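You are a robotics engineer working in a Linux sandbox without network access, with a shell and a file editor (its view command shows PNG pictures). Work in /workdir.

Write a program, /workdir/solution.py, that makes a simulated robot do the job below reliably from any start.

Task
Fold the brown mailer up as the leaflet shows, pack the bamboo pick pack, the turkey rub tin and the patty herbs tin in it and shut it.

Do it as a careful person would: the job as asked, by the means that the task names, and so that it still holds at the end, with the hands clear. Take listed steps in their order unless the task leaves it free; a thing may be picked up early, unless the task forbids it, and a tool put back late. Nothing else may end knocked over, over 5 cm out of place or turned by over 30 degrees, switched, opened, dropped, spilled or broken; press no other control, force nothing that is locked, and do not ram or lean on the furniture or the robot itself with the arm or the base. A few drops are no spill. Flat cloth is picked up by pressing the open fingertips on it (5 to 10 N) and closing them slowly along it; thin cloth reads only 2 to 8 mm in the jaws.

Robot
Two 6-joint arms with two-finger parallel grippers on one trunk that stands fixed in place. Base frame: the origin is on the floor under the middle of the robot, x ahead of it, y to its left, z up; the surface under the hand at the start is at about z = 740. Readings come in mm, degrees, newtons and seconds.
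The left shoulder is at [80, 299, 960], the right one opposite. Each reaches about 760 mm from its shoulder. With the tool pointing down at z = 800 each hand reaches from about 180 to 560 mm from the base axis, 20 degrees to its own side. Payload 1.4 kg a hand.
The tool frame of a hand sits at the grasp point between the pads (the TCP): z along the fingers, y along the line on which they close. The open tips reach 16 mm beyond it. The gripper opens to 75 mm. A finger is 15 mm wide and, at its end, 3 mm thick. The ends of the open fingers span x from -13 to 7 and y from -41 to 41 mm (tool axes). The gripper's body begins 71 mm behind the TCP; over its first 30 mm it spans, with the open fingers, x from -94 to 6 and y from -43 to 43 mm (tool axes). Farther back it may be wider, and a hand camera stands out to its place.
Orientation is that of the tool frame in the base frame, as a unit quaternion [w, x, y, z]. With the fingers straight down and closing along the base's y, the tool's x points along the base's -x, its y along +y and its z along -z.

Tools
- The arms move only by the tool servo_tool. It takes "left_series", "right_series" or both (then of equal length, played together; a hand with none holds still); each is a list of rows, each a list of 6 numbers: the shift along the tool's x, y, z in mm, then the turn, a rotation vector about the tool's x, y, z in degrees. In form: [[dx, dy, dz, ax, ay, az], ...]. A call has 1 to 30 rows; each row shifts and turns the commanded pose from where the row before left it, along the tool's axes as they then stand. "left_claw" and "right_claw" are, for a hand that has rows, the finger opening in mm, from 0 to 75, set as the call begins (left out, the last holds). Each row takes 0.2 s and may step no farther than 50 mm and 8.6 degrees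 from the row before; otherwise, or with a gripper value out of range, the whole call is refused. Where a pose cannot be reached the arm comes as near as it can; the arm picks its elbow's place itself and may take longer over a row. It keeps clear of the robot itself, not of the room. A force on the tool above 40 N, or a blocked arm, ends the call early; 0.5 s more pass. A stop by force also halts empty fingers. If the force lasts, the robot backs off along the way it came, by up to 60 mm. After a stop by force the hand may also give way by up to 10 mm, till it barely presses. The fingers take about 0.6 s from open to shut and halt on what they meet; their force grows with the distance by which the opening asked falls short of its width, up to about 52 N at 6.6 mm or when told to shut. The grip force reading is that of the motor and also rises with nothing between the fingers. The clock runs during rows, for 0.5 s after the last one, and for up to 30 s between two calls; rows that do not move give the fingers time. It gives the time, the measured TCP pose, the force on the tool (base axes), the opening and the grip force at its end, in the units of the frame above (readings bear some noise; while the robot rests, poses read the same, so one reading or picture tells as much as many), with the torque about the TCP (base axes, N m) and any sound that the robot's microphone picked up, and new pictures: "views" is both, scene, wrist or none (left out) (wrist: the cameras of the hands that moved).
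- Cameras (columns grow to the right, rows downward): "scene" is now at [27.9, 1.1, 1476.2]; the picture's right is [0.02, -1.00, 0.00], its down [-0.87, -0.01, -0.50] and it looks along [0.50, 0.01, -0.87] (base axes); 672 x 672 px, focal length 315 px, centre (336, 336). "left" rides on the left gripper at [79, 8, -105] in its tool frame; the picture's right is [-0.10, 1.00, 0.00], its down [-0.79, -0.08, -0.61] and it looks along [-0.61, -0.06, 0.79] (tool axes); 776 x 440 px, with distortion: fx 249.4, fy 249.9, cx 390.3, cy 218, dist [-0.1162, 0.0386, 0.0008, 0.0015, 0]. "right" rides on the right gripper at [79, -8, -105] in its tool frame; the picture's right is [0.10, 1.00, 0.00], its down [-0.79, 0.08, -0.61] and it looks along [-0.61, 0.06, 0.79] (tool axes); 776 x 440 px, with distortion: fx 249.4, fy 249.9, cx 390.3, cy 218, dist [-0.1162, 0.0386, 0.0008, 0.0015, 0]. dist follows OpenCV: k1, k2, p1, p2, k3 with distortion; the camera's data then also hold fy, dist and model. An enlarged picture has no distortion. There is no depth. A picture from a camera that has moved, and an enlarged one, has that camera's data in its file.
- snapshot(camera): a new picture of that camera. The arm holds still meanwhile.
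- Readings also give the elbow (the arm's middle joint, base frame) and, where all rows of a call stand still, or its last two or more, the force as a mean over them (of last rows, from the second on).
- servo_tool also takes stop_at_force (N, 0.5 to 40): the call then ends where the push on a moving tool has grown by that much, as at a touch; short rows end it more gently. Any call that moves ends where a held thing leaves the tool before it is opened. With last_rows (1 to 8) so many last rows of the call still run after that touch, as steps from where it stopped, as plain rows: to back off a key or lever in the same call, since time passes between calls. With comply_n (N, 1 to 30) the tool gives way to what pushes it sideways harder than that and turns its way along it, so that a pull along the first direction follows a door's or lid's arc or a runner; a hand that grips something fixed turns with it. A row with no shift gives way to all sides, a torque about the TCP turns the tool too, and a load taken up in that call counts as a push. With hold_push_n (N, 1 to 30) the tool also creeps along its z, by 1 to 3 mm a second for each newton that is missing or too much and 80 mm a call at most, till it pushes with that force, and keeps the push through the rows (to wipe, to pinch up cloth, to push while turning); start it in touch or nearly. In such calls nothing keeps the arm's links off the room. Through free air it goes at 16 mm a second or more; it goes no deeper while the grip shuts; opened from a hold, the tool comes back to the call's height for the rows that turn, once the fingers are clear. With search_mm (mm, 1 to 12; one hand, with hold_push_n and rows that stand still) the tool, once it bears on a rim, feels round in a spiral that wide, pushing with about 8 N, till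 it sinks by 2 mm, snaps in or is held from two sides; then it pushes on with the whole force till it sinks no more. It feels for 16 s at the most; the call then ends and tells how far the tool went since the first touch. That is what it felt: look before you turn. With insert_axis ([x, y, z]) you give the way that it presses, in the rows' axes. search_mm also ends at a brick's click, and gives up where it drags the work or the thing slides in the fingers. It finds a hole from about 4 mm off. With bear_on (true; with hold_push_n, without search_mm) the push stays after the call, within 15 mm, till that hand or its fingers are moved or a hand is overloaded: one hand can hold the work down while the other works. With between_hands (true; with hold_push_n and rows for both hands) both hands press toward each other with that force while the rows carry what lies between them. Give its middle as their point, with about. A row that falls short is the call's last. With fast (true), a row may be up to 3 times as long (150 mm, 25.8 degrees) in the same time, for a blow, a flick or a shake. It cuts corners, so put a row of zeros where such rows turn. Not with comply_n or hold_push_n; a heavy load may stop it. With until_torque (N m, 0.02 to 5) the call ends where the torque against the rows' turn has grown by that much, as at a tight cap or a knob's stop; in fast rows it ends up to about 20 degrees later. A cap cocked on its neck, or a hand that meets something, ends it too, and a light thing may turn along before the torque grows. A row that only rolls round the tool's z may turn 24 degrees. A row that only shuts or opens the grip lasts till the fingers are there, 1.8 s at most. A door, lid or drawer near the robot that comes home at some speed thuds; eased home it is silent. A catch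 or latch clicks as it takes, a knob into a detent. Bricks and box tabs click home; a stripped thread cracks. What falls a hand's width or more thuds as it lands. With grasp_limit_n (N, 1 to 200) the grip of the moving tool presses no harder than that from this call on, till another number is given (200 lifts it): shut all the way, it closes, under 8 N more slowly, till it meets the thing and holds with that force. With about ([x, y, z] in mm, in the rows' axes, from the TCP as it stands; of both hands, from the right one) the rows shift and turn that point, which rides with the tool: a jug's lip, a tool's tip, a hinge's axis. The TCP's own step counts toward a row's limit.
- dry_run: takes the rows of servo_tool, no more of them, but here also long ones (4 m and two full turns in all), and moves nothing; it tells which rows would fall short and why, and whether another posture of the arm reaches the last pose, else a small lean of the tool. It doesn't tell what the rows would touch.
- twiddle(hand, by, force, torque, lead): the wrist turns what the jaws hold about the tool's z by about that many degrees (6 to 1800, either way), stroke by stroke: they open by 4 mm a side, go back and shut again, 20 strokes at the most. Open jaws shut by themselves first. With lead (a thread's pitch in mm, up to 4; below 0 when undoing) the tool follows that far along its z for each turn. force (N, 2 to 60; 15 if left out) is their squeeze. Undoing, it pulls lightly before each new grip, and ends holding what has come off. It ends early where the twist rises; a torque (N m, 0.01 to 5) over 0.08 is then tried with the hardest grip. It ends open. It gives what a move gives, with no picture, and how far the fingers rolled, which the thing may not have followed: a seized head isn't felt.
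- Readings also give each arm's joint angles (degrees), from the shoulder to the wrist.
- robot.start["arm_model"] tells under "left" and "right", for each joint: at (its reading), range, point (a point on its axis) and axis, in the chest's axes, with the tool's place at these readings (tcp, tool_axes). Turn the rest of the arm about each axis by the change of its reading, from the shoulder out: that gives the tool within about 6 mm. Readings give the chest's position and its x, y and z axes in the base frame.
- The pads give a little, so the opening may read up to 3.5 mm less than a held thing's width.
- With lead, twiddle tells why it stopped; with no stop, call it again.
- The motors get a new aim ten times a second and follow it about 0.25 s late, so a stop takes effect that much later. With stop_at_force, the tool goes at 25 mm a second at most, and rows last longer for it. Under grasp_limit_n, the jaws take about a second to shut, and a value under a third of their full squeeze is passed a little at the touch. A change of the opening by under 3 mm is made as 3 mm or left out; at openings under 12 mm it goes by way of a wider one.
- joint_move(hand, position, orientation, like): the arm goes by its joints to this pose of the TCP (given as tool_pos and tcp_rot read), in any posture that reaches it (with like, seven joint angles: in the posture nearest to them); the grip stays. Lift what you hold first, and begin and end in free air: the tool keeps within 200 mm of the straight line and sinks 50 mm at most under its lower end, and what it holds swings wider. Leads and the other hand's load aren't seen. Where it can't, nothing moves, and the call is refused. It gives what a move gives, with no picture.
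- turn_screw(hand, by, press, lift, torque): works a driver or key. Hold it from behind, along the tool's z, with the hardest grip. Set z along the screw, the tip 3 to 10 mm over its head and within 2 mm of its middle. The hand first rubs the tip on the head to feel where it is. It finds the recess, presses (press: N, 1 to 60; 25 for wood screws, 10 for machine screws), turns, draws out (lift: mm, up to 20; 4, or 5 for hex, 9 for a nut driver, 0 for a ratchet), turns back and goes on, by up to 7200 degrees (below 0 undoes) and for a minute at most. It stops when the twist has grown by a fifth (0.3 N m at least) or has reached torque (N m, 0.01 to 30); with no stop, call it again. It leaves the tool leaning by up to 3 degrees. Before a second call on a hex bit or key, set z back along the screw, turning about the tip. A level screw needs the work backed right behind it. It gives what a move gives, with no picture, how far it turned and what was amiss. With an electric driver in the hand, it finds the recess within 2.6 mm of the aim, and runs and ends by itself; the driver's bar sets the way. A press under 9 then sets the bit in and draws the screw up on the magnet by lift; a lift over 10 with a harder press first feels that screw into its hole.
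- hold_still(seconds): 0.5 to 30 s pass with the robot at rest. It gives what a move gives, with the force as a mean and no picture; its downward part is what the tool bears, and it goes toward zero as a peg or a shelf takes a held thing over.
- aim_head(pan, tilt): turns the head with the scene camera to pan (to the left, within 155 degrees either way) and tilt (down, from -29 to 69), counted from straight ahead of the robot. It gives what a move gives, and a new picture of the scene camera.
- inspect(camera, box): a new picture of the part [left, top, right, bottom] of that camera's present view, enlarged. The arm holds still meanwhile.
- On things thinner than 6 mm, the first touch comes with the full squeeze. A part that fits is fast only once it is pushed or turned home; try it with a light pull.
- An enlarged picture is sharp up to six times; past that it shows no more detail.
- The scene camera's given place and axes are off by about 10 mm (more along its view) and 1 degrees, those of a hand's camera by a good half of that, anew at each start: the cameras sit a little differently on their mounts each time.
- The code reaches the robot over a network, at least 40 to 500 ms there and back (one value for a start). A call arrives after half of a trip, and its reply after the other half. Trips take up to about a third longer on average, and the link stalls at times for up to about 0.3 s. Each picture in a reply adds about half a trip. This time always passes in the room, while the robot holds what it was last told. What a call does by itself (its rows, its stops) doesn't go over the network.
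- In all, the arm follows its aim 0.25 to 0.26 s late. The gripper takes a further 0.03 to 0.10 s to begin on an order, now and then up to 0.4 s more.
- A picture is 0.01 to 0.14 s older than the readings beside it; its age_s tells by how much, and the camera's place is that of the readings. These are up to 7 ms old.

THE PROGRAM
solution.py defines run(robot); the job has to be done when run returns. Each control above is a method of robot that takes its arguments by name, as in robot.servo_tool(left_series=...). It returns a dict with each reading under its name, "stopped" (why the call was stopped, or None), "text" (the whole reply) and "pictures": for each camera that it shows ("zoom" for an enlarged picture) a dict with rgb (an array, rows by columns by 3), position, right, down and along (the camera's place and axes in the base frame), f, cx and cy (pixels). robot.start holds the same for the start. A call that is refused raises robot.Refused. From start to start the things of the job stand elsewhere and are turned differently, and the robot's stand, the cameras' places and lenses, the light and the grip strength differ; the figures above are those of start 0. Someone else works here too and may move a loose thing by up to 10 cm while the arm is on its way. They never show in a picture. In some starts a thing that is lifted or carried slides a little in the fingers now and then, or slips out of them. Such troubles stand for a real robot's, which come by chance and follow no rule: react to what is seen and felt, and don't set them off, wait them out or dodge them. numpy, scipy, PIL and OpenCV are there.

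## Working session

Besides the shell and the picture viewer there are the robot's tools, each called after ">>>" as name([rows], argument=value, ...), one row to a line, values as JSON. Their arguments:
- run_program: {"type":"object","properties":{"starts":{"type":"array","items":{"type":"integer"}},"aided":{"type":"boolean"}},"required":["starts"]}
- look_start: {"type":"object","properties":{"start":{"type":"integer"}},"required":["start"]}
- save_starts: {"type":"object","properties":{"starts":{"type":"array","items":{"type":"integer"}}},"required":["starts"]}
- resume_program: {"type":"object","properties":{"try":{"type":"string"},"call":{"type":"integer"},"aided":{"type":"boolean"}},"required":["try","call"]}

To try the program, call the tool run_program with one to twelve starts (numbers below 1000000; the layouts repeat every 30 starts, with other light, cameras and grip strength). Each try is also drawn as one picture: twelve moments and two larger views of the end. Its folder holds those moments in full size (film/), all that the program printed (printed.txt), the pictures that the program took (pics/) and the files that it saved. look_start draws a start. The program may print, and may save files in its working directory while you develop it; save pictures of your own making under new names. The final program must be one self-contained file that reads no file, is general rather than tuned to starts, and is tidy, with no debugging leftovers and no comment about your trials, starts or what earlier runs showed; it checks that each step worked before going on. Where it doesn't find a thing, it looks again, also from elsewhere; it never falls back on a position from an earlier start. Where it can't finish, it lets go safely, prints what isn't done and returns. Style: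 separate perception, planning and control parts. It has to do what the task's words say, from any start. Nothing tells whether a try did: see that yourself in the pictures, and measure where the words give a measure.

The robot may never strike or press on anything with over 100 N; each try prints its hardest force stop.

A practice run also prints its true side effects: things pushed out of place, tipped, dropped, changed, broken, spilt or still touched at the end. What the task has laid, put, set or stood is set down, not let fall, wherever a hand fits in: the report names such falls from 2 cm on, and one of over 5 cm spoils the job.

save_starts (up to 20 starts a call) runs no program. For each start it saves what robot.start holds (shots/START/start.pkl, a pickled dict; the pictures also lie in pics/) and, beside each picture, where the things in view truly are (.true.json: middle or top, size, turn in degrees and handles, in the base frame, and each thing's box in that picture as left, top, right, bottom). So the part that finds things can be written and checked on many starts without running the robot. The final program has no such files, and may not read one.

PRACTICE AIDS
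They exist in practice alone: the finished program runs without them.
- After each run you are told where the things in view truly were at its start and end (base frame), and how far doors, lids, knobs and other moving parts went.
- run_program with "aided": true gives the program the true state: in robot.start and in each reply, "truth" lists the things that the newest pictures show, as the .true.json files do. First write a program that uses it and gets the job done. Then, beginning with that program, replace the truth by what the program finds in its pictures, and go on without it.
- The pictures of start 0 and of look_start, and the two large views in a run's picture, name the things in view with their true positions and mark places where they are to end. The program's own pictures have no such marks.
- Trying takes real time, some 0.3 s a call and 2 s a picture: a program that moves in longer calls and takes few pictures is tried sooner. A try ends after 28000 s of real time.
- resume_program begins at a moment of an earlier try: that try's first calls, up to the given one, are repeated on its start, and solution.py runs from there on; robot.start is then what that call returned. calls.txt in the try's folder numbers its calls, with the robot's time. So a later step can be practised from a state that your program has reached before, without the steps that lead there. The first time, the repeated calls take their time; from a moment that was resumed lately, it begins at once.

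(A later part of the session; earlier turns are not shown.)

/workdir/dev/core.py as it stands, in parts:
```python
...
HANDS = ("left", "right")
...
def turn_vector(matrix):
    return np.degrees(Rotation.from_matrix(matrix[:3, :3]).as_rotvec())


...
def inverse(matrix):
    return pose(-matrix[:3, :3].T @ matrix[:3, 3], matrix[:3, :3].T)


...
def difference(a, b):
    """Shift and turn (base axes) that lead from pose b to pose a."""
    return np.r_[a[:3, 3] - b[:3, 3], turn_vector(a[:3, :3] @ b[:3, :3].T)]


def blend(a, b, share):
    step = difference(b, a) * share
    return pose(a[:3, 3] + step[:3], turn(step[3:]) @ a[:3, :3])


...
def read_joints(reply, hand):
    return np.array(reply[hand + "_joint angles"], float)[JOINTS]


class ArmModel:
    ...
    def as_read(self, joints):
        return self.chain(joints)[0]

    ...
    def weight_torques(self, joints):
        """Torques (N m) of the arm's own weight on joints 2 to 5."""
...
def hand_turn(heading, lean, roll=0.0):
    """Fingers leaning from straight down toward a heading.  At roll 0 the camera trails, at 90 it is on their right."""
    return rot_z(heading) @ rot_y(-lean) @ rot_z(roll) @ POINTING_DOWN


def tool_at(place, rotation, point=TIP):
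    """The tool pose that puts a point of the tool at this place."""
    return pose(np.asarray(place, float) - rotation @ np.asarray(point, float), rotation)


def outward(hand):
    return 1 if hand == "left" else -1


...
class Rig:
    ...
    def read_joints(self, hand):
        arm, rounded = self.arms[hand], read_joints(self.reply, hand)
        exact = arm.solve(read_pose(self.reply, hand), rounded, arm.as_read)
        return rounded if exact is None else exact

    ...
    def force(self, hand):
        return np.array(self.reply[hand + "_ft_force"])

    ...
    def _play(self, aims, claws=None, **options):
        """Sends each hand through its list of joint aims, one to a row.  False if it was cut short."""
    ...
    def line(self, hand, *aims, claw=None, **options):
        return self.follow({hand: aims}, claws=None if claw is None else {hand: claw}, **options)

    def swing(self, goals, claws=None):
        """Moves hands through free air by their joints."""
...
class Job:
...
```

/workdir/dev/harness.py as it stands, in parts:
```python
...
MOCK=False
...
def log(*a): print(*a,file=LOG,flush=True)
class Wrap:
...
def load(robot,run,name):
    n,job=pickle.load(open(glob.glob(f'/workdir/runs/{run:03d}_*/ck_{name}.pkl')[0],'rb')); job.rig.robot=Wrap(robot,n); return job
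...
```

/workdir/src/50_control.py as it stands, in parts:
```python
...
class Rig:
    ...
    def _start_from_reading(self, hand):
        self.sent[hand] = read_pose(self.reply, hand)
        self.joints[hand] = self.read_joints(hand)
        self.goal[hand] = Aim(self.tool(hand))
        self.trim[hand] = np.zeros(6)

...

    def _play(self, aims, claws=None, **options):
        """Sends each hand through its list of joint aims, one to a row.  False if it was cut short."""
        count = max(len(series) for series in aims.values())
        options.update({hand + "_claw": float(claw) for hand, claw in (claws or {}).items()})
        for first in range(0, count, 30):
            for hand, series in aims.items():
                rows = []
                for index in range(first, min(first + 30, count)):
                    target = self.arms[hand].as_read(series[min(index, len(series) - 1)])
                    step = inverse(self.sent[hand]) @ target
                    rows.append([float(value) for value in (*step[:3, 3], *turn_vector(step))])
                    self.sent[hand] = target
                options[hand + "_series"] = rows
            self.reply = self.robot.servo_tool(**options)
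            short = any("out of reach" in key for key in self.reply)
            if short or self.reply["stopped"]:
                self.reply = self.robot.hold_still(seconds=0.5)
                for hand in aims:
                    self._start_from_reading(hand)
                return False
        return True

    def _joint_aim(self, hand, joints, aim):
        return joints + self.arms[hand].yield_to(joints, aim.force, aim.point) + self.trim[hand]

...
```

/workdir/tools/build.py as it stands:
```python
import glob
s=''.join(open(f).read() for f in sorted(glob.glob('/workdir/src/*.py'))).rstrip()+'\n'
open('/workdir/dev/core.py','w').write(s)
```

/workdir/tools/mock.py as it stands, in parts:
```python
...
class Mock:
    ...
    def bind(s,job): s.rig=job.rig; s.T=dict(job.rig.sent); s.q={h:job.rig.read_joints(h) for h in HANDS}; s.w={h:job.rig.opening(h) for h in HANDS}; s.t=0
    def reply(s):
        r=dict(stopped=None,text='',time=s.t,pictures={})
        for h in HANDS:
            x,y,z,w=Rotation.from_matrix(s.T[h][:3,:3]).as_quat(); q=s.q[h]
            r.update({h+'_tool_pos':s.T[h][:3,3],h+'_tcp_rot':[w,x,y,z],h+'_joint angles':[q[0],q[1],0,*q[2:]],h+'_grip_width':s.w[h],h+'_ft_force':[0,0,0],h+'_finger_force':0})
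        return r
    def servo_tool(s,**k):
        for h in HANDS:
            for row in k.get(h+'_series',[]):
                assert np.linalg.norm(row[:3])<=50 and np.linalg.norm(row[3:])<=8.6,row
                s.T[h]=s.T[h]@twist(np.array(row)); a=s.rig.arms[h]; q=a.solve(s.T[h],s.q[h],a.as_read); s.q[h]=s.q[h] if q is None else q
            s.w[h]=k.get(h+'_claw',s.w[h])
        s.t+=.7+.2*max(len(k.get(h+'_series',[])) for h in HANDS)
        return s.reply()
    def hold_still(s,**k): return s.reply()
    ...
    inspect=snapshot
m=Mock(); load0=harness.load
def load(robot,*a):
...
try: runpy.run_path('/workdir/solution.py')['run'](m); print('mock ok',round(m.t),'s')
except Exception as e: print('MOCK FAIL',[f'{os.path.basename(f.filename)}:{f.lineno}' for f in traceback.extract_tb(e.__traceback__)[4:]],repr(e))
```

View /tmp/a.png

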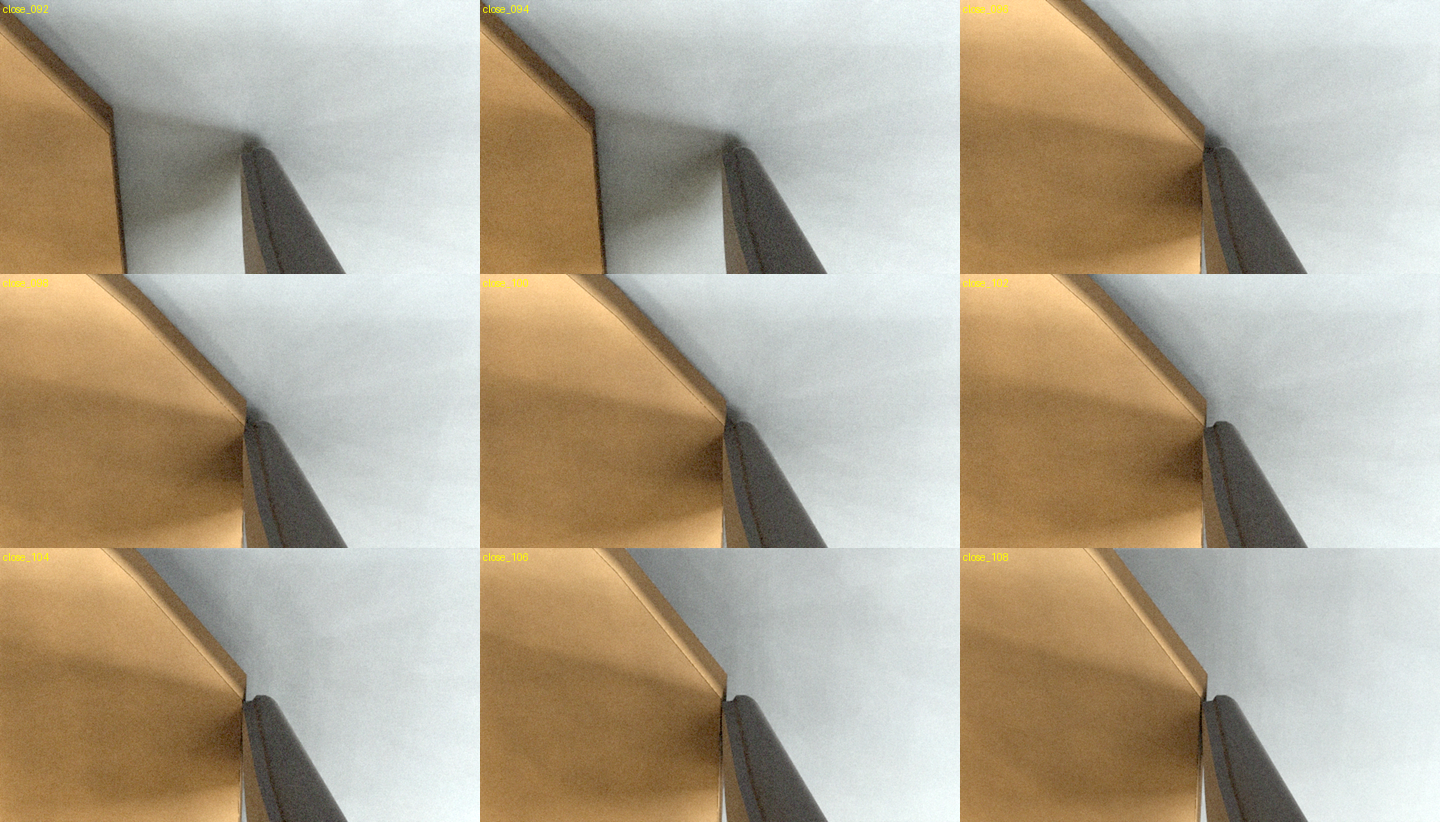

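```bash
cd /workdir; cat > solution.py <<'EOF'
import sys; sys.path.insert(0,'/workdir/dev')
from harness import *
def run(robot):
    job=Job(Wrap(robot)); rig=job.rig; rng=np.random.default_rng(1); data=[]
    for base in ([330,250,860,-20,15,0],[500,170,840,-40,35,70],[430,190,860,-70,45,-60]):
        rig.swing({h:tool_at([base[0],outward(h)*base[1],base[2]],hand_turn(outward(h)*base[3],base[4],outward(h)*base[5])) for h in HANDS})
        q0=dict(rig.joints); cur=dict(q0)
        for i in range(22):
            amp=rng.choice([.5,1.5,3]); n=rng.choice([1,3,6]); nxt={h:q0[h]+np.clip(cur[h]-q0[h]+rng.uniform(-1,1,6)*amp,-3,3) for h in HANDS}
            if amp==3: n=max(n,3)
            before={h:rig.read_joints(h) for h in HANDS}
            rig._play({h:[cur[h]+(nxt[h]-cur[h])*(k+1)/n for k in range(n)] for h in HANDS})
            r1={h:rig.read_joints(h) for h in HANDS}
            if i%4==0: rig.reply=rig.robot.hold_still(seconds=1.5)
            for h in HANDS: data.append((h,n,cur[h],nxt[h],before[h],r1[h],rig.read_joints(h),rig.arms[h].weight_torques(nxt[h]),rig.force(h)))
            cur=nxt
    pickle.dump(data,open('fr.pkl','wb'))
EOF
cat > /tmp/fr.py <<'EOF'
import pickle,glob,numpy as np, cv2
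np.set_printoptions(precision=2,suppress=True,linewidth=200)
rows=[]
for f in sorted(glob.glob('/workdir/runs/*/fr.pkl')):
    D=pickle.load(open(f,'rb'))
    for h in ('left','right'):
        d=[x for x in D if x[0]==h]; cur,nxt,bef,r1,r2=[np.array([x[k] for x in d]) for k in range(2,7)]; ims=[]
        print(f[14:25],h,'drift',np.abs(r2-r1)[::4].mean(0))
        for j in range(6):
            im=np.full((200,250,3),255,np.uint8); cv2.line(im,(0,100),(250,100),(200,)*3); cv2.line(im,(125,0),(125,200),(200,)*3)
            for k in (-1,1): cv2.line(im,(0,100+k*60),(250,100+k*60),(230,)*3)
            for i in range(len(d)): cv2.circle(im,(int(125+35*(nxt[i,j]-bef[i,j])),int(100-60*(nxt[i,j]-r1[i,j]))),2,[(255,0,0),(0,150,0),(0,0,255)][i//22],-1)
            ims.append(im)
        rows.append(np.hstack(ims))
cv2.imwrite('/tmp/a.png',np.vstack(rows))
EOF
```

```text
(no output)
```

>>> run_program(starts=[14,21], aided=true)

```text
start 14: the program crashed; ended at 46 s after 30 calls; force stops 0; side effects: none; picture: runs/019_start14/film.png
truly, at the start (base frame, mm): brown mailer middle [439.0, 76.0, 741.0], turned -91.0 degrees; bamboo pick pack middle [556.0, -266.0, 749.0], turned -41.0 degrees; brown mailer inside top [443.0, 76.0, 743.0], turned -91.0 degrees; turkey rub tin middle [604.0, 272.0, 750.0], turned 77.0 degrees; patty herbs tin middle [692.0, 356.0, 750.0], turned 65.0 degrees; brown mailer right front ear middle [350.0, -42.0, 741.0], turned to -0.0 degrees (shut 90.0, open 0.0); brown mailer left inner wall middle [444.0, 275.0, 741.0], turned to 0.0 degrees (shut 90.0, open 0.0); brown mailer left front ear middle [356.0, 198.0, 741.0], turned to -0.0 degrees (shut 90.0, open 0.0); brown mailer left wall top middle [443.0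, 241.0, 741.0], turned to 0.0 degrees (shut 90.0, open 0.0); brown mailer right inner wall middle [434.0, -123.0, 741.0], turned to 0.0 degrees (shut 90.0, open 0.0); brown mailer right wall top middle [435.0, -89.0, 741.0], turned to 0.0 degrees (shut 90.0, open 0.0); brown mailer left outer wall middle [443.0, 206.0, 741.0], turned to -0.0 degrees (shut 90.0, open 0.0); brown mailer right outer wall middle [436.0, -54.0, 741.0], turned to -0.0 degrees (shut 90.0, open 0.0); brown mailer front wall middle [352.0, 78.0, 741.0], turned to -0.0 degrees (shut 90.0, open 0.0); brown mailer left back ear middle [529.0, 194.0, 741.0], turned to 0.0 degrees (shut 90.0, open 0.0); brown mailer right back ear middle [523.0, -46.0, 741.0], turned to 0.0 degrees (shut 90.0, open 0.0)
truly, at the end (base frame, mm): brown mailer middle [439.0, 76.0, 741.0], turned -91.0 degrees; bamboo pick pack middle [556.0, -266.0, 749.0], turned -41.0 degrees; brown mailer inside top [443.0, 76.0, 743.0], turned -91.0 degrees; turkey rub tin middle [604.0, 272.0, 750.0], turned 77.0 degrees; patty herbs tin middle [692.0, 356.0, 750.0], turned 65.0 degrees; brown mailer left front ear middle [356.0, 198.0, 741.0], turned to -0.0 degrees (shut 90.0, open 0.0); brown mailer left wall top middle [443.0, 241.0, 741.0], turned to 0.0 degrees (shut 90.0, open 0.0); brown mailer left outer wall middle [443.0, 206.0, 741.0], turned to -0.0 degrees (shut 90.0, open 0.0); brown mailer left inner wall middle [444.0, 275.0, 741.0], turned to 0.0 degrees (shut 90.0, open 0.0); brown mailer right inner wall middle [434.0, -123.0, 741.0], turned to 0.0 degrees (shut 90.0, open 0.0); brown mailer front wall middle [352.0, 78.0, 741.0], turned to -0.0 degrees (shut 90.0, open 0.0); brown mailer right wall top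 middle [435.0, -89.0, 741.0], turned to 0.0 degrees (shut 90.0, open 0.0); brown mailer right front ear middle [350.0, -42.0, 741.0], turned to -0.0 degrees (shut 90.0, open 0.0); brown mailer right outer wall middle [436.0, -54.0, 741.0], turned to -0.0 degrees (shut 90.0, open 0.0); brown mailer left back ear middle [529.0, 194.0, 741.0], turned to 0.0 degrees (shut 90.0, open 0.0); brown mailer right back ear middle [523.0, -46.0, 741.0], turned to 0.0 degrees (shut 90.0, open 0.0)
truly, parts that move: brown mailer right front ear turns from 90 (shut) to 0 (open) degrees: -0 at the start, -0 to -0 on the way, -0 at the end; brown mailer left inner wall turns from 90 (shut) to 0 (open) degrees: 0 at the start, 0 to 0 on the way, 0 at the end; brown mailer left front ear turns from 90 (shut) to 0 (open) degrees: -0 at the start, -0 to -0 on the way, -0 at the end; brown mailer left wall top turns from 90 (shut) to 0 (open) degrees: 0 at the start, 0 to 0 on the way, 0 at the end; brown mailer right inner wall turns from 90 (shut) to 0 (open) degrees: 0 at the start, 0 to 0 on the way, 0 at the end; brown mailer right wall top turns from 90 (shut) to 0 (open) degrees: 0 at the start, 0 to 0 on the way, 0 at the end; brown mailer left outer wall turns from 90 (shut) to 0 (open) degrees: -0 at the start, -0 to -0 on the way, -0 at the end; brown mailer right outer wall turns from 90 (shut) to 0 (open) degrees: -0 at the start, -0 to -0 on the way, -0 at the end
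Traceback (most recent call last):
  File "solution.py", line 6, in run
    rig.swing({h:tool_at([base[0],outward(h)*base[1],base[2]],hand_turn(outward(h)*base[3],base[4],outward(h)*base[5])) for h in HANDS})
    ~~~~~~~~~^^^^^^^^^^^^^^^^^^^^^^^^^^^^^^^^^^^^^^^^^^^^^^^^^^^^^^^^^^^^^^^^^^^^^^^^^^^^^^^^^^^^^^^^^^^^^^^^^^^^^^^^^^^^^^^^^^^^^^^^^^^
  File "/workdir/dev/core.py", line 722, in swing
    return self._play(series, claws)
           ~~~~~~~~~~^^^^^^^^^^^^^^^
  File "/workdir/dev/core.py", line 665, in _play
    self.reply = self.robot.servo_tool(**options)
                 ~~~~~~~~~~~~~~~~~~~~~^^^^^^^^^^^
  File "/workdir/dev/harness.py", line 12, in f
    s.n+=1; r=getattr(s.r,k)(**kw); s.last=r
              ~~~~~~~~~~~~~~^^^^^^
Refused: row 1 steps farther than a row can; nothing moved

start 21: the program crashed; ended at 46 s after 30 calls; force stops 0; side effects: none; picture: runs/019_start21/film.png
truly, at the start (base frame, mm): brown mailer middle [404.0, -71.0, 741.0], turned -58.0 degrees; bamboo pick pack middle [298.0, -325.0, 749.0], turned -160.0 degrees; brown mailer inside top [407.0, -68.0, 743.0], turned -58.0 degrees; turkey rub tin middle [560.0, 331.0, 750.0], turned -73.0 degrees; patty herbs tin middle [413.0, 246.0, 750.0], turned 133.0 degrees; brown mailer front wall middle [329.0, -117.0, 741.0], turned to 0.0 degrees (shut 90.0, open 0.0); brown mailer right front ear middle [393.0, -218.0, 741.0], turned to -0.0 degrees (shut 90.0, open 0.0); brown mailer right outer wall middle [472.0, -181.0, 741.0], turned to -0.0 degrees (shut 90.0, open 0.0); brown mailer right wall top middle [490.0, -211.0, 741.0], turned to 0.0 degrees (shut 90.0, open 0.0); brown mailer right inner wall middle [508.0, -240.0, 741.0], turned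 to 0.0 degrees (shut 90.0, open 0.0); brown mailer left front ear middle [267.0, -14.0, 741.0], turned to -0.0 degrees (shut 90.0, open 0.0); brown mailer back wall middle [479.0, -24.0, 741.0], turned to -0.0 degrees (shut 90.0, open 0.0); brown mailer right back ear middle [540.0, -127.0, 741.0], turned to 0.0 degrees (shut 90.0, open 0.0); brown mailer left outer wall middle [336.0, 40.0, 741.0], turned to -0.0 degrees (shut 90.0, open 0.0); brown mailer left wall top middle [317.0, 70.0, 741.0], turned to 0.0 degrees (shut 90.0, open 0.0); brown mailer left back ear middle [415.0, 77.0, 741.0], turned to 0.0 degrees (shut 90.0, open 0.0)
truly, at the end (base frame, mm): brown mailer middle [404.0, -71.0, 741.0], turned -58.0 degrees; bamboo pick pack middle [298.0, -325.0, 749.0], turned -160.0 degrees; brown mailer inside top [407.0, -68.0, 743.0], turned -58.0 degrees; turkey rub tin middle [560.0, 331.0, 750.0], turned -73.0 degrees; patty herbs tin middle [413.0, 246.0, 750.0], turned 133.0 degrees; brown mailer right front ear middle [393.0, -218.0, 741.0], turned to -0.0 degrees (shut 90.0, open 0.0); brown mailer front wall middle [329.0, -117.0, 741.0], turned to 0.0 degrees (shut 90.0, open 0.0); brown mailer left inner wall middle [299.0, 99.0, 741.0], turned to 0.0 degrees (shut 90.0, open 0.0); brown mailer right outer wall middle [472.0, -181.0, 741.0], turned to -0.0 degrees (shut 90.0, open 0.0); brown mailer right wall top middle [490.0, -211.0, 741.0], turned to 0.0 degrees (shut 90.0, open 0.0); brown mailer right inner wall middle [508.0, -240.0, 741.0], turned to 0.0 degrees (shut 90.0, open 0.0); brown mailer left wall top middle [317.0, 70.0, 741.0], turned to 0.0 degrees (shut 90.0, open 0.0); brown mailer left back ear middle [415.0, 77.0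, 741.0], turned to 0.0 degrees (shut 90.0, open 0.0); brown mailer left outer wall middle [336.0, 40.0, 741.0], turned to -0.0 degrees (shut 90.0, open 0.0); brown mailer left lid wing middle [495.0, 115.0, 741.0], turned to 0.0 degrees (shut 90.0, open 0.0); brown mailer right back ear middle [540.0, -127.0, 741.0], turned to 0.0 degrees (shut 90.0, open 0.0)
truly, parts that move: brown mailer front wall turns from 90 (shut) to 0 (open) degrees: 0 at the start, 0 to 0 on the way, 0 at the end; brown mailer right front ear turns from 90 (shut) to 0 (open) degrees: -0 at the start, -0 to -0 on the way, -0 at the end; brown mailer right outer wall turns from 90 (shut) to 0 (open) degrees: -0 at the start, -0 to -0 on the way, -0 at the end; brown mailer right wall top turns from 90 (shut) to 0 (open) degrees: 0 at the start, 0 to 0 on the way, 0 at the end; brown mailer right inner wall turns from 90 (shut) to 0 (open) degrees: 0 at the start, 0 to 0 on the way, 0 at the end; brown mailer left front ear turns from 90 (shut) to 0 (open) degrees: -0 at the start, -0 to -0 on the way, -0 at the end; brown mailer back wall turns from 90 (shut) to 0 (open) degrees: -0 at the start, -0 to -0 on the way, -0 at the end; brown mailer right back ear turns from 90 (shut) to 0 (open) degrees: 0 at the start, 0 to 0 on the way, 0 at the end
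Traceback (most recent call last):
  File "solution.py", line 6, in run
    rig.swing({h:tool_at([base[0],outward(h)*base[1],base[2]],hand_turn(outward(h)*base[3],base[4],outward(h)*base[5])) for h in HANDS})
    ~~~~~~~~~^^^^^^^^^^^^^^^^^^^^^^^^^^^^^^^^^^^^^^^^^^^^^^^^^^^^^^^^^^^^^^^^^^^^^^^^^^^^^^^^^^^^^^^^^^^^^^^^^^^^^^^^^^^^^^^^^^^^^^^^^^^
  File "/workdir/dev/core.py", line 722, in swing
    return self._play(series, claws)
           ~~~~~~~~~~^^^^^^^^^^^^^^^
  File "/workdir/dev/core.py", line 665, in _play
    self.reply = self.robot.servo_tool(**options)
                 ~~~~~~~~~~~~~~~~~~~~~^^^^^^^^^^^
  File "/workdir/dev/harness.py", line 12, in f
    s.n+=1; r=getattr(s.r,k)(**kw); s.last=r
              ~~~~~~~~~~~~~~^^^^^^
Refused: row 1 steps farther than a row can; nothing moved
```

```bash
cd /workdir; python3 /tmp/fr.py
```

```text
Traceback (most recent call last):
  File "/tmp/fr.py", line 15, in <module>
    cv2.imwrite('/tmp/a.png',np.vstack(rows))
                             ~~~~~~~~~^^^^^^
ValueError: need at least one array to concatenate
```

View /tmp/a.png

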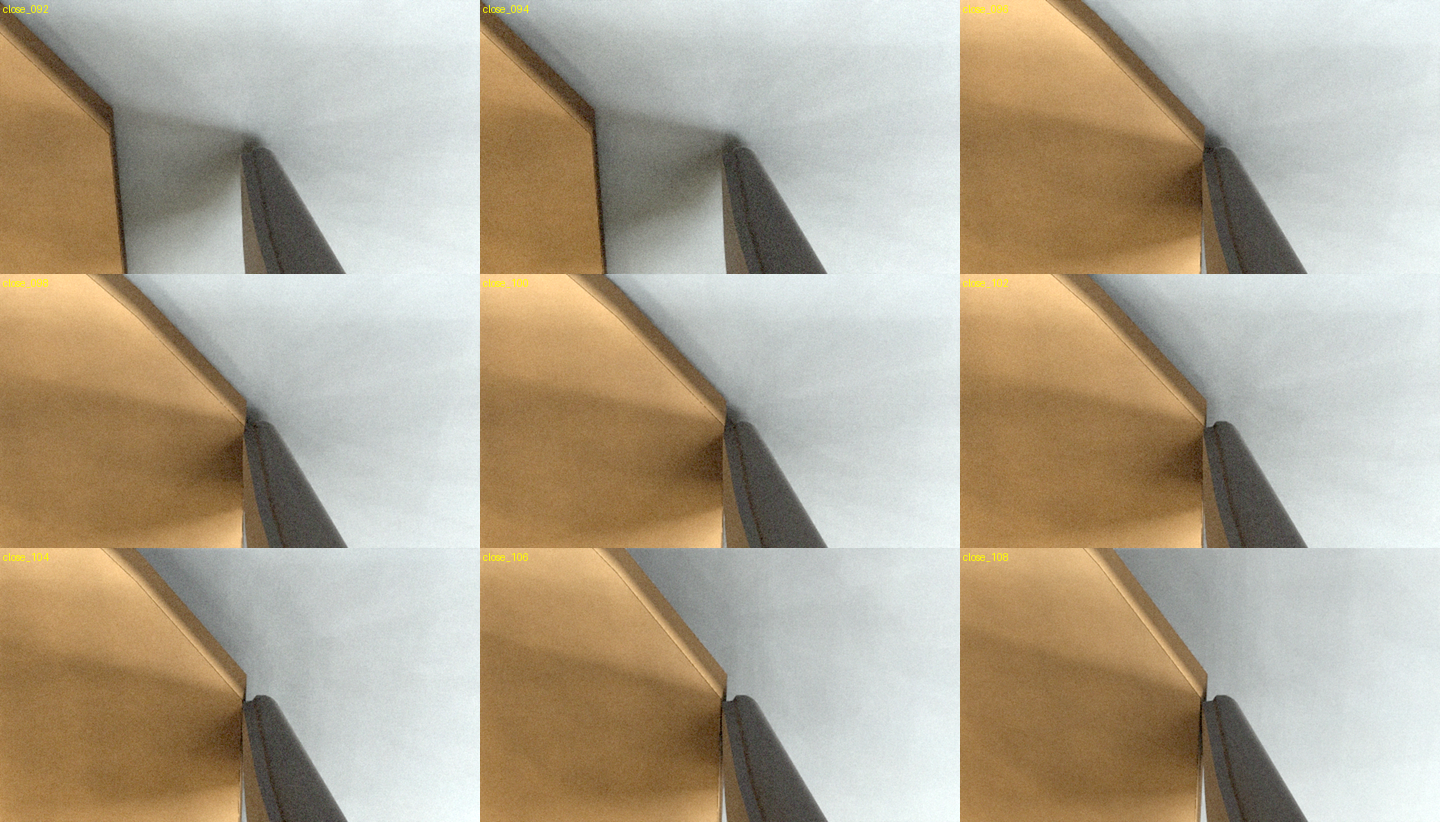

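```bash
cd /workdir; python3 - <<'EOF'
import re
s=open('src/50_control.py').read()
a=s.index('    def _play('); b=s.index('    def _joint_aim(')
s=s[:a]+'''    def _rows(self, aims):
        """Rows that take each hand through its list of joint aims; steps that are too long are split."""
        rows = {hand: [] for hand in aims}
        for index in range(max(len(series) for series in aims.values())):
            starts = dict(self.sent)
            ends = {hand: self.arms[hand].as_read(series[min(index, len(series) - 1)]) for hand, series in aims.items()}
            steps = np.array([difference(ends[hand], starts[hand]) for hand in aims])
            count = int(max(np.linalg.norm(steps[:, :3], axis=1).max() / 49,
                            np.linalg.norm(steps[:, 3:], axis=1).max() / 8.5)) + 1
            for hand in aims:
                for share in np.arange(1, count + 1) / count:
                    target = blend(starts[hand], ends[hand], share)
                    step = inverse(self.sent[hand]) @ target
                    rows[hand].append([float(value) for value in (*step[:3, 3], *turn_vector(step))])
                    self.sent[hand] = target
        return rows

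    def _play(self, aims, claws=None, **options):
        """Sends the hands through their joint aims.  False if it was cut short."""
        rows = self._rows(aims)
        options.update({hand + "_claw": float(claw) for hand, claw in (claws or {}).items()})
        for first in range(0, max(map(len, rows.values())), 30):
            self.reply = self.robot.servo_tool(**options, **{hand + "_series": rows[hand][first:first + 30] for hand in rows})
            if self.reply["stopped"] or any("out of reach" in key for key in self.reply):
                self.reply = self.robot.hold_still(seconds=0.5)
                for hand in aims:
                    self._start_from_reading(hand)
                return False
        return True

'''+s[b:]
open('src/50_control.py','w').write(s)
EOF
python3 tools/build.py
cat >> dev/harness.py <<'EOF'
def quiet(f):
    import traceback
    def run(robot):
        try: f(robot)
        except Exception as e:
            log('EXC',[f'{os.path.basename(t.filename)}:{t.lineno}' for t in traceback.extract_tb(e.__traceback__)[1:]],repr(e))
            if MOCK: raise
    return run
EOF
sed -i 's/^def run(robot):/@quiet\ndef run(robot):/' solution.py; sed -i 's/^            cur=nxt/            cur=nxt; rig.joints.update(cur)/' solution.py; rm /tmp/a.png
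```

```text
(no output)
```

>>> run_program(starts=[14,21], aided=true)

```text
start 14: the program ran to its end; ended at 94 s after 58 calls; force stops 0; side effects: none; picture: runs/020_start14/film.png
truly, at the start (base frame, mm): brown mailer middle [439.0, 76.0, 741.0], turned -91.0 degrees; bamboo pick pack middle [556.0, -266.0, 749.0], turned -41.0 degrees; brown mailer inside top [443.0, 76.0, 743.0], turned -91.0 degrees; turkey rub tin middle [604.0, 272.0, 750.0], turned 77.0 degrees; patty herbs tin middle [692.0, 356.0, 750.0], turned 65.0 degrees; brown mailer right front ear middle [350.0, -42.0, 741.0], turned to -0.0 degrees (shut 90.0, open 0.0); brown mailer left inner wall middle [444.0, 275.0, 741.0], turned to 0.0 degrees (shut 90.0, open 0.0); brown mailer left front ear middle [356.0, 198.0, 741.0], turned to -0.0 degrees (shut 90.0, open 0.0); brown mailer left wall top middle [443.0, 241.0, 741.0], turned to 0.0 degrees (shut 90.0, open 0.0); brown mailer right inner wall middle [434.0, -123.0, 741.0], turned to 0.0 degrees (shut 90.0, open 0.0); brown mailer right wall top middle [435.0, -89.0, 741.0], turned to 0.0 degrees (shut 90.0, open 0.0); brown mailer left outer wall middle [443.0, 206.0, 741.0], turned to -0.0 degrees (shut 90.0, open 0.0); brown mailer right outer wall middle [436.0, -54.0, 741.0], turned to -0.0 degrees (shut 90.0, open 0.0); brown mailer front wall middle [352.0, 78.0, 741.0], turned to -0.0 degrees (shut 90.0, open 0.0); brown mailer left back ear middle [529.0, 194.0, 741.0], turned to 0.0 degrees (shut 90.0, open 0.0); brown mailer right back ear middle [523.0, -46.0, 741.0], turned to 0.0 degrees (shut 90.0, open 0.0)
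truly, at the end (base frame, mm): brown mailer middle [439.0, 76.0, 741.0], turned -91.0 degrees; bamboo pick pack middle [556.0, -266.0, 749.0], turned -41.0 degrees; brown mailer inside top [443.0, 76.0, 743.0], turned -91.0 degrees; turkey rub tin middle [604.0, 272.0, 750.0], turned 77.0 degrees; patty herbs tin middle [692.0, 356.0, 750.0], turned 65.0 degrees; brown mailer right inner wall middle [434.0, -123.0, 741.0], turned to 0.0 degrees (shut 90.0, open 0.0); brown mailer left back ear middle [529.0, 194.0, 741.0], turned to 0.0 degrees (shut 90.0, open 0.0); brown mailer right wall top middle [435.0, -89.0, 741.0], turned to 0.0 degrees (shut 90.0, open 0.0); brown mailer left outer wall middle [443.0, 206.0, 741.0], turned to -0.0 degrees (shut 90.0, open 0.0); brown mailer left wall top middle [443.0, 241.0, 741.0], turned to 0.0 degrees (shut 90.0, open 0.0); brown mailer right outer wall middle [436.0, -54.0, 741.0], turned to -0.0 degrees (shut 90.0, open 0.0); brown mailer back wall middle [527.0, 74.0, 741.0], turned to -0.0 degrees (shut 90.0, open 0.0); brown mailer right back ear middle [523.0, -46.0, 741.0], turned to 0.0 degrees (shut 90.0, open 0.0); brown mailer left inner wall middle [444.0, 275.0, 741.0], turned to 0.0 degrees (shut 90.0, open 0.0); brown mailer left lid wing middle [617.0, 182.0, 741.0], turned to 0.0 degrees (shut 90.0, open 0.0); brown mailer left front ear middle [356.0, 198.0, 741.0], turned to -0.0 degrees (shut 90.0, open 0.0)
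truly, parts that move: brown mailer right front ear turns from 90 (shut) to 0 (open) degrees: -0 at the start, -0 to -0 on the way, -0 at the end; brown mailer left inner wall turns from 90 (shut) to 0 (open) degrees: 0 at the start, 0 to 0 on the way, 0 at the end; brown mailer left front ear turns from 90 (shut) to 0 (open) degrees: -0 at the start, -0 to -0 on the way, -0 at the end; brown mailer left wall top turns from 90 (shut) to 0 (open) degrees: 0 at the start, 0 to 0 on the way, 0 at the end; brown mailer right inner wall turns from 90 (shut) to 0 (open) degrees: 0 at the start, 0 to 0 on the way, 0 at the end; brown mailer right wall top turns from 90 (shut) to 0 (open) degrees: 0 at the start, 0 to 0 on the way, 0 at the end; brown mailer left outer wall turns from 90 (shut) to 0 (open) degrees: -0 at the start, -0 to -0 on the way, -0 at the end; brown mailer right outer wall turns from 90 (shut) to 0 (open) degrees: -0 at the start, -0 to -0 on the way, -0 at the end

start 21: the program ran to its end; ended at 93 s after 58 calls; force stops 0; side effects: none; picture: runs/020_start21/film.png
truly, at the start (base frame, mm): brown mailer middle [404.0, -71.0, 741.0], turned -58.0 degrees; bamboo pick pack middle [298.0, -325.0, 749.0], turned -160.0 degrees; brown mailer inside top [407.0, -68.0, 743.0], turned -58.0 degrees; turkey rub tin middle [560.0, 331.0, 750.0], turned -73.0 degrees; patty herbs tin middle [413.0, 246.0, 750.0], turned 133.0 degrees; brown mailer front wall middle [329.0, -117.0, 741.0], turned to 0.0 degrees (shut 90.0, open 0.0); brown mailer right front ear middle [393.0, -218.0, 741.0], turned to -0.0 degrees (shut 90.0, open 0.0); brown mailer right outer wall middle [472.0, -181.0, 741.0], turned to -0.0 degrees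 (shut 90.0, open 0.0); brown mailer right wall top middle [490.0, -211.0, 741.0], turned to 0.0 degrees (shut 90.0, open 0.0); brown mailer right inner wall middle [508.0, -240.0, 741.0], turned to 0.0 degrees (shut 90.0, open 0.0); brown mailer left front ear middle [267.0, -14.0, 741.0], turned to -0.0 degrees (shut 90.0, open 0.0); brown mailer back wall middle [479.0, -24.0, 741.0], turned to -0.0 degrees (shut 90.0, open 0.0); brown mailer right back ear middle [540.0, -127.0, 741.0], turned to 0.0 degrees (shut 90.0, open 0.0); brown mailer left outer wall middle [336.0, 40.0, 741.0], turned to -0.0 degrees (shut 90.0, open 0.0); brown mailer left wall top middle [317.0, 70.0, 741.0], turned to 0.0 degrees (shut 90.0, open 0.0); brown mailer left back ear middle [415.0, 77.0, 741.0], turned to 0.0 degrees (shut 90.0, open 0.0)
truly, at the end (base frame, mm): brown mailer middle [404.0, -71.0, 741.0], turned -58.0 degrees; bamboo pick pack middle [298.0, -325.0, 749.0], turned -160.0 degrees; brown mailer inside top [407.0, -68.0, 743.0], turned -58.0 degrees; turkey rub tin middle [560.0, 331.0, 750.0], turned -73.0 degrees; patty herbs tin middle [413.0, 246.0, 750.0], turned 133.0 degrees; brown mailer right outer wall middle [472.0, -181.0, 741.0], turned to -0.0 degrees (shut 90.0, open 0.0); brown mailer right wall top middle [490.0, -211.0, 741.0], turned to 0.0 degrees (shut 90.0, open 0.0); brown mailer right back ear middle [540.0, -127.0, 741.0], turned to 0.0 degrees (shut 90.0, open 0.0); brown mailer right inner wall middle [508.0, -240.0, 741.0], turned to 0.0 degrees (shut 90.0, open 0.0); brown mailer left lid wing middle [495.0, 115.0, 741.0], turned to 0.0 degrees (shut 90.0, open 0.0); brown mailer right front ear middle [393.0, -218.0, 741.0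], turned to -0.0 degrees (shut 90.0, open 0.0); brown mailer left back ear middle [415.0, 77.0, 741.0], turned to 0.0 degrees (shut 90.0, open 0.0); brown mailer back wall middle [479.0, -24.0, 741.0], turned to -0.0 degrees (shut 90.0, open 0.0); brown mailer front wall middle [329.0, -117.0, 741.0], turned to 0.0 degrees (shut 90.0, open 0.0); brown mailer right lid wing middle [610.0, -73.0, 741.0], turned to 0.0 degrees (shut 90.0, open 0.0); brown mailer lid middle [552.0, 21.0, 741.0], turned to -0.0 degrees (shut 90.0, open 0.0)
truly, parts that move: brown mailer front wall turns from 90 (shut) to 0 (open) degrees: 0 at the start, 0 to 0 on the way, 0 at the end; brown mailer right front ear turns from 90 (shut) to 0 (open) degrees: -0 at the start, -0 to -0 on the way, -0 at the end; brown mailer right outer wall turns from 90 (shut) to 0 (open) degrees: -0 at the start, -0 to -0 on the way, -0 at the end; brown mailer right wall top turns from 90 (shut) to 0 (open) degrees: 0 at the start, 0 to 0 on the way, 0 at the end; brown mailer right inner wall turns from 90 (shut) to 0 (open) degrees: 0 at the start, 0 to 0 on the way, 0 at the end; brown mailer left front ear turns from 90 (shut) to 0 (open) degrees: -0 at the start, -0 to -0 on the way, -0 at the end; brown mailer back wall turns from 90 (shut) to 0 (open) degrees: -0 at the start, -0 to -0 on the way, -0 at the end; brown mailer right back ear turns from 90 (shut) to 0 (open) degrees: 0 at the start, 0 to 0 on the way, 0 at the end
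```

```bash
cd /workdir; cat runs/020*/log.txt; python3 /tmp/fr.py
```

```text
EXC ['solution.py:7', 'core.py:723'] Trouble("the left hand can't reach [426. 201. 871.]")
EXC ['solution.py:7', 'core.py:723'] Trouble("the left hand can't reach [426. 201. 871.]")Traceback (most recent call last):
  File "/tmp/fr.py", line 15, in <module>
    cv2.imwrite('/tmp/a.png',np.vstack(rows))
                             ~~~~~~~~~^^^^^^
    return _nx.concatenate(arrs, 0, dtype=dtype, casting=casting)
           ~~~~~~~~~~~~~~~^^^^^^^^^^^^^^^^^^^^^^^^^^^^^^^^^^^^^^^
ValueError: need at least one array to concatenate
```

View /tmp/a.png

```text
The path /tmp/a.png does not exist. Please provide a valid path.
```

```bash
cd /workdir; python3 - <<'EOF'
s=open('tools/mock.py').read()
s=s.replace("m=Mock(); load0=harness.load","""m=Mock(); m.start=pickle.load(open('/workdir/shots/14/start.pkl','rb')); load0=harness.load; init0=core.Job.__init__
def init(job,robot): init0(job,robot); m.bind(job)
core.Job.__init__=init""")
s=s.replace("traceback.extract_tb(e.__traceback__)[4:]]","traceback.extract_tb(e.__traceback__) if 'solution' in f.filename or 'core' in f.filename]")
open('tools/mock.py','w').write(s)
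EOF
sed -i 's/\[430,190,860,-70,45,-60\]/[430,190,860,-30,35,-40]/' solution.py; python3 tools/mock.py
```

```text
mock ok 106 s
```

>>> run_program(starts=[14,21], aided=true)

```text
start 14: the program ran to its end; ended at 142 s after 87 calls; force stops 0; side effects: none; picture: runs/021_start14/film.png
truly, at the start (base frame, mm): brown mailer middle [439.0, 76.0, 741.0], turned -91.0 degrees; bamboo pick pack middle [556.0, -266.0, 749.0], turned -41.0 degrees; brown mailer inside top [443.0, 76.0, 743.0], turned -91.0 degrees; turkey rub tin middle [604.0, 272.0, 750.0], turned 77.0 degrees; patty herbs tin middle [692.0, 356.0, 750.0], turned 65.0 degrees; brown mailer right front ear middle [350.0, -42.0, 741.0], turned to -0.0 degrees (shut 90.0, open 0.0); brown mailer left inner wall middle [444.0, 275.0, 741.0], turned to 0.0 degrees (shut 90.0, open 0.0); brown mailer left front ear middle [356.0, 198.0, 741.0], turned to -0.0 degrees (shut 90.0, open 0.0); brown mailer left wall top middle [443.0, 241.0, 741.0], turned to 0.0 degrees (shut 90.0, open 0.0); brown mailer right inner wall middle [434.0, -123.0, 741.0], turned to 0.0 degrees (shut 90.0, open 0.0); brown mailer right wall top middle [435.0, -89.0, 741.0], turned to 0.0 degrees (shut 90.0, open 0.0); brown mailer left outer wall middle [443.0, 206.0, 741.0], turned to -0.0 degrees (shut 90.0, open 0.0); brown mailer right outer wall middle [436.0, -54.0, 741.0], turned to -0.0 degrees (shut 90.0, open 0.0); brown mailer front wall middle [352.0, 78.0, 741.0], turned to -0.0 degrees (shut 90.0, open 0.0); brown mailer left back ear middle [529.0, 194.0, 741.0], turned to 0.0 degrees (shut 90.0, open 0.0); brown mailer right back ear middle [523.0, -46.0, 741.0], turned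 to 0.0 degrees (shut 90.0, open 0.0)
truly, at the end (base frame, mm): brown mailer middle [439.0, 76.0, 741.0], turned -91.0 degrees; bamboo pick pack middle [556.0, -266.0, 749.0], turned -41.0 degrees; brown mailer inside top [443.0, 76.0, 743.0], turned -91.0 degrees; turkey rub tin middle [604.0, 272.0, 750.0], turned 77.0 degrees; patty herbs tin middle [692.0, 356.0, 750.0], turned 65.0 degrees; brown mailer left outer wall middle [443.0, 206.0, 741.0], turned to -0.0 degrees (shut 90.0, open 0.0); brown mailer left front ear middle [356.0, 198.0, 741.0], turned to -0.0 degrees (shut 90.0, open 0.0); brown mailer left wall top middle [443.0, 241.0, 741.0], turned to 0.0 degrees (shut 90.0, open 0.0); brown mailer left inner wall middle [444.0, 275.0, 741.0], turned to 0.0 degrees (shut 90.0, open 0.0); brown mailer left back ear middle [529.0, 194.0, 741.0], turned to 0.0 degrees (shut 90.0, open 0.0); brown mailer front wall middle [352.0, 78.0, 741.0], turned to -0.0 degrees (shut 90.0, open 0.0); brown mailer right inner wall middle [434.0, -123.0, 741.0], turned to 0.0 degrees (shut 90.0, open 0.0); brown mailer right wall top middle [435.0, -89.0, 741.0], turned to 0.0 degrees (shut 90.0, open 0.0); brown mailer back wall middle [527.0, 74.0, 741.0], turned to -0.0 degrees (shut 90.0, open 0.0); brown mailer right outer wall middle [436.0, -54.0, 741.0], turned to -0.0 degrees (shut 90.0, open 0.0); brown mailer right back ear middle [523.0, -46.0, 741.0], turned to 0.0 degrees (shut 90.0, open 0.0)
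truly, parts that move: brown mailer right front ear turns from 90 (shut) to 0 (open) degrees: -0 at the start, -0 to -0 on the way, -0 at the end; brown mailer left inner wall turns from 90 (shut) to 0 (open) degrees: 0 at the start, 0 to 0 on the way, 0 at the end; brown mailer left front ear turns from 90 (shut) to 0 (open) degrees: -0 at the start, -0 to -0 on the way, -0 at the end; brown mailer left wall top turns from 90 (shut) to 0 (open) degrees: 0 at the start, 0 to 0 on the way, 0 at the end; brown mailer right inner wall turns from 90 (shut) to 0 (open) degrees: 0 at the start, 0 to 0 on the way, 0 at the end; brown mailer right wall top turns from 90 (shut) to 0 (open) degrees: 0 at the start, 0 to 0 on the way, 0 at the end; brown mailer left outer wall turns from 90 (shut) to 0 (open) degrees: -0 at the start, -0 to -0 on the way, -0 at the end; brown mailer right outer wall turns from 90 (shut) to 0 (open) degrees: -0 at the start, -0 to -0 on the way, -0 at the end

start 21: the program ran to its end; ended at 140 s after 87 calls; force stops 0; side effects: none; picture: runs/021_start21/film.png
truly, at the start (base frame, mm): brown mailer middle [404.0, -71.0, 741.0], turned -58.0 degrees; bamboo pick pack middle [298.0, -325.0, 749.0], turned -160.0 degrees; brown mailer inside top [407.0, -68.0, 743.0], turned -58.0 degrees; turkey rub tin middle [560.0, 331.0, 750.0], turned -73.0 degrees; patty herbs tin middle [413.0, 246.0, 750.0], turned 133.0 degrees; brown mailer front wall middle [329.0, -117.0, 741.0], turned to 0.0 degrees (shut 90.0, open 0.0); brown mailer right front ear middle [393.0, -218.0, 741.0], turned to -0.0 degrees (shut 90.0, open 0.0); brown mailer right outer wall middle [472.0, -181.0, 741.0], turned to -0.0 degrees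 (shut 90.0, open 0.0); brown mailer right wall top middle [490.0, -211.0, 741.0], turned to 0.0 degrees (shut 90.0, open 0.0); brown mailer right inner wall middle [508.0, -240.0, 741.0], turned to 0.0 degrees (shut 90.0, open 0.0); brown mailer left front ear middle [267.0, -14.0, 741.0], turned to -0.0 degrees (shut 90.0, open 0.0); brown mailer back wall middle [479.0, -24.0, 741.0], turned to -0.0 degrees (shut 90.0, open 0.0); brown mailer right back ear middle [540.0, -127.0, 741.0], turned to 0.0 degrees (shut 90.0, open 0.0); brown mailer left outer wall middle [336.0, 40.0, 741.0], turned to -0.0 degrees (shut 90.0, open 0.0); brown mailer left wall top middle [317.0, 70.0, 741.0], turned to 0.0 degrees (shut 90.0, open 0.0); brown mailer left back ear middle [415.0, 77.0, 741.0], turned to 0.0 degrees (shut 90.0, open 0.0)
truly, at the end (base frame, mm): brown mailer middle [404.0, -71.0, 741.0], turned -58.0 degrees; bamboo pick pack middle [298.0, -325.0, 749.0], turned -160.0 degrees; brown mailer inside top [407.0, -68.0, 743.0], turned -58.0 degrees; turkey rub tin middle [560.0, 331.0, 750.0], turned -73.0 degrees; patty herbs tin middle [413.0, 246.0, 750.0], turned 133.0 degrees; brown mailer right outer wall middle [472.0, -181.0, 741.0], turned to -0.0 degrees (shut 90.0, open 0.0); brown mailer right front ear middle [393.0, -218.0, 741.0], turned to -0.0 degrees (shut 90.0, open 0.0); brown mailer right wall top middle [490.0, -211.0, 741.0], turned to 0.0 degrees (shut 90.0, open 0.0); brown mailer left back ear middle [415.0, 77.0, 741.0], turned to 0.0 degrees (shut 90.0, open 0.0); brown mailer right inner wall middle [508.0, -240.0, 741.0], turned to 0.0 degrees (shut 90.0, open 0.0); brown mailer left lid wing middle [495.0, 115.0, 741.0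], turned to 0.0 degrees (shut 90.0, open 0.0); brown mailer left inner wall middle [299.0, 99.0, 741.0], turned to 0.0 degrees (shut 90.0, open 0.0); brown mailer left wall top middle [317.0, 70.0, 741.0], turned to 0.0 degrees (shut 90.0, open 0.0); brown mailer right back ear middle [540.0, -127.0, 741.0], turned to 0.0 degrees (shut 90.0, open 0.0); brown mailer left outer wall middle [336.0, 40.0, 741.0], turned to -0.0 degrees (shut 90.0, open 0.0); brown mailer front wall middle [329.0, -117.0, 741.0], turned to 0.0 degrees (shut 90.0, open 0.0)
truly, parts that move: brown mailer front wall turns from 90 (shut) to 0 (open) degrees: 0 at the start, 0 to 0 on the way, 0 at the end; brown mailer right front ear turns from 90 (shut) to 0 (open) degrees: -0 at the start, -0 to -0 on the way, -0 at the end; brown mailer right outer wall turns from 90 (shut) to 0 (open) degrees: -0 at the start, -0 to -0 on the way, -0 at the end; brown mailer right wall top turns from 90 (shut) to 0 (open) degrees: 0 at the start, 0 to 0 on the way, 0 at the end; brown mailer right inner wall turns from 90 (shut) to 0 (open) degrees: 0 at the start, 0 to 0 on the way, 0 at the end; brown mailer left front ear turns from 90 (shut) to 0 (open) degrees: -0 at the start, -0 to -0 on the way, -0 at the end; brown mailer back wall turns from 90 (shut) to 0 (open) degrees: -0 at the start, -0 to -0 on the way, -0 at the end; brown mailer right back ear turns from 90 (shut) to 0 (open) degrees: 0 at the start, 0 to 0 on the way, 0 at the end
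```

```bash
cd /workdir; cat runs/021*/log.txt; python3 /tmp/fr.py
```

```text
021_start14 left drift [0.04 0.03 0.05 0.05 0.03 0.03]
021_start14 right drift [0.02 0.01 0.03 0.03 0.02 0.05]
021_start21 left drift [0.03 0.02 0.03 0.04 0.02 0.02]
021_start21 right drift [0.02 0.01 0.02 0.03 0.02 0.01]
```

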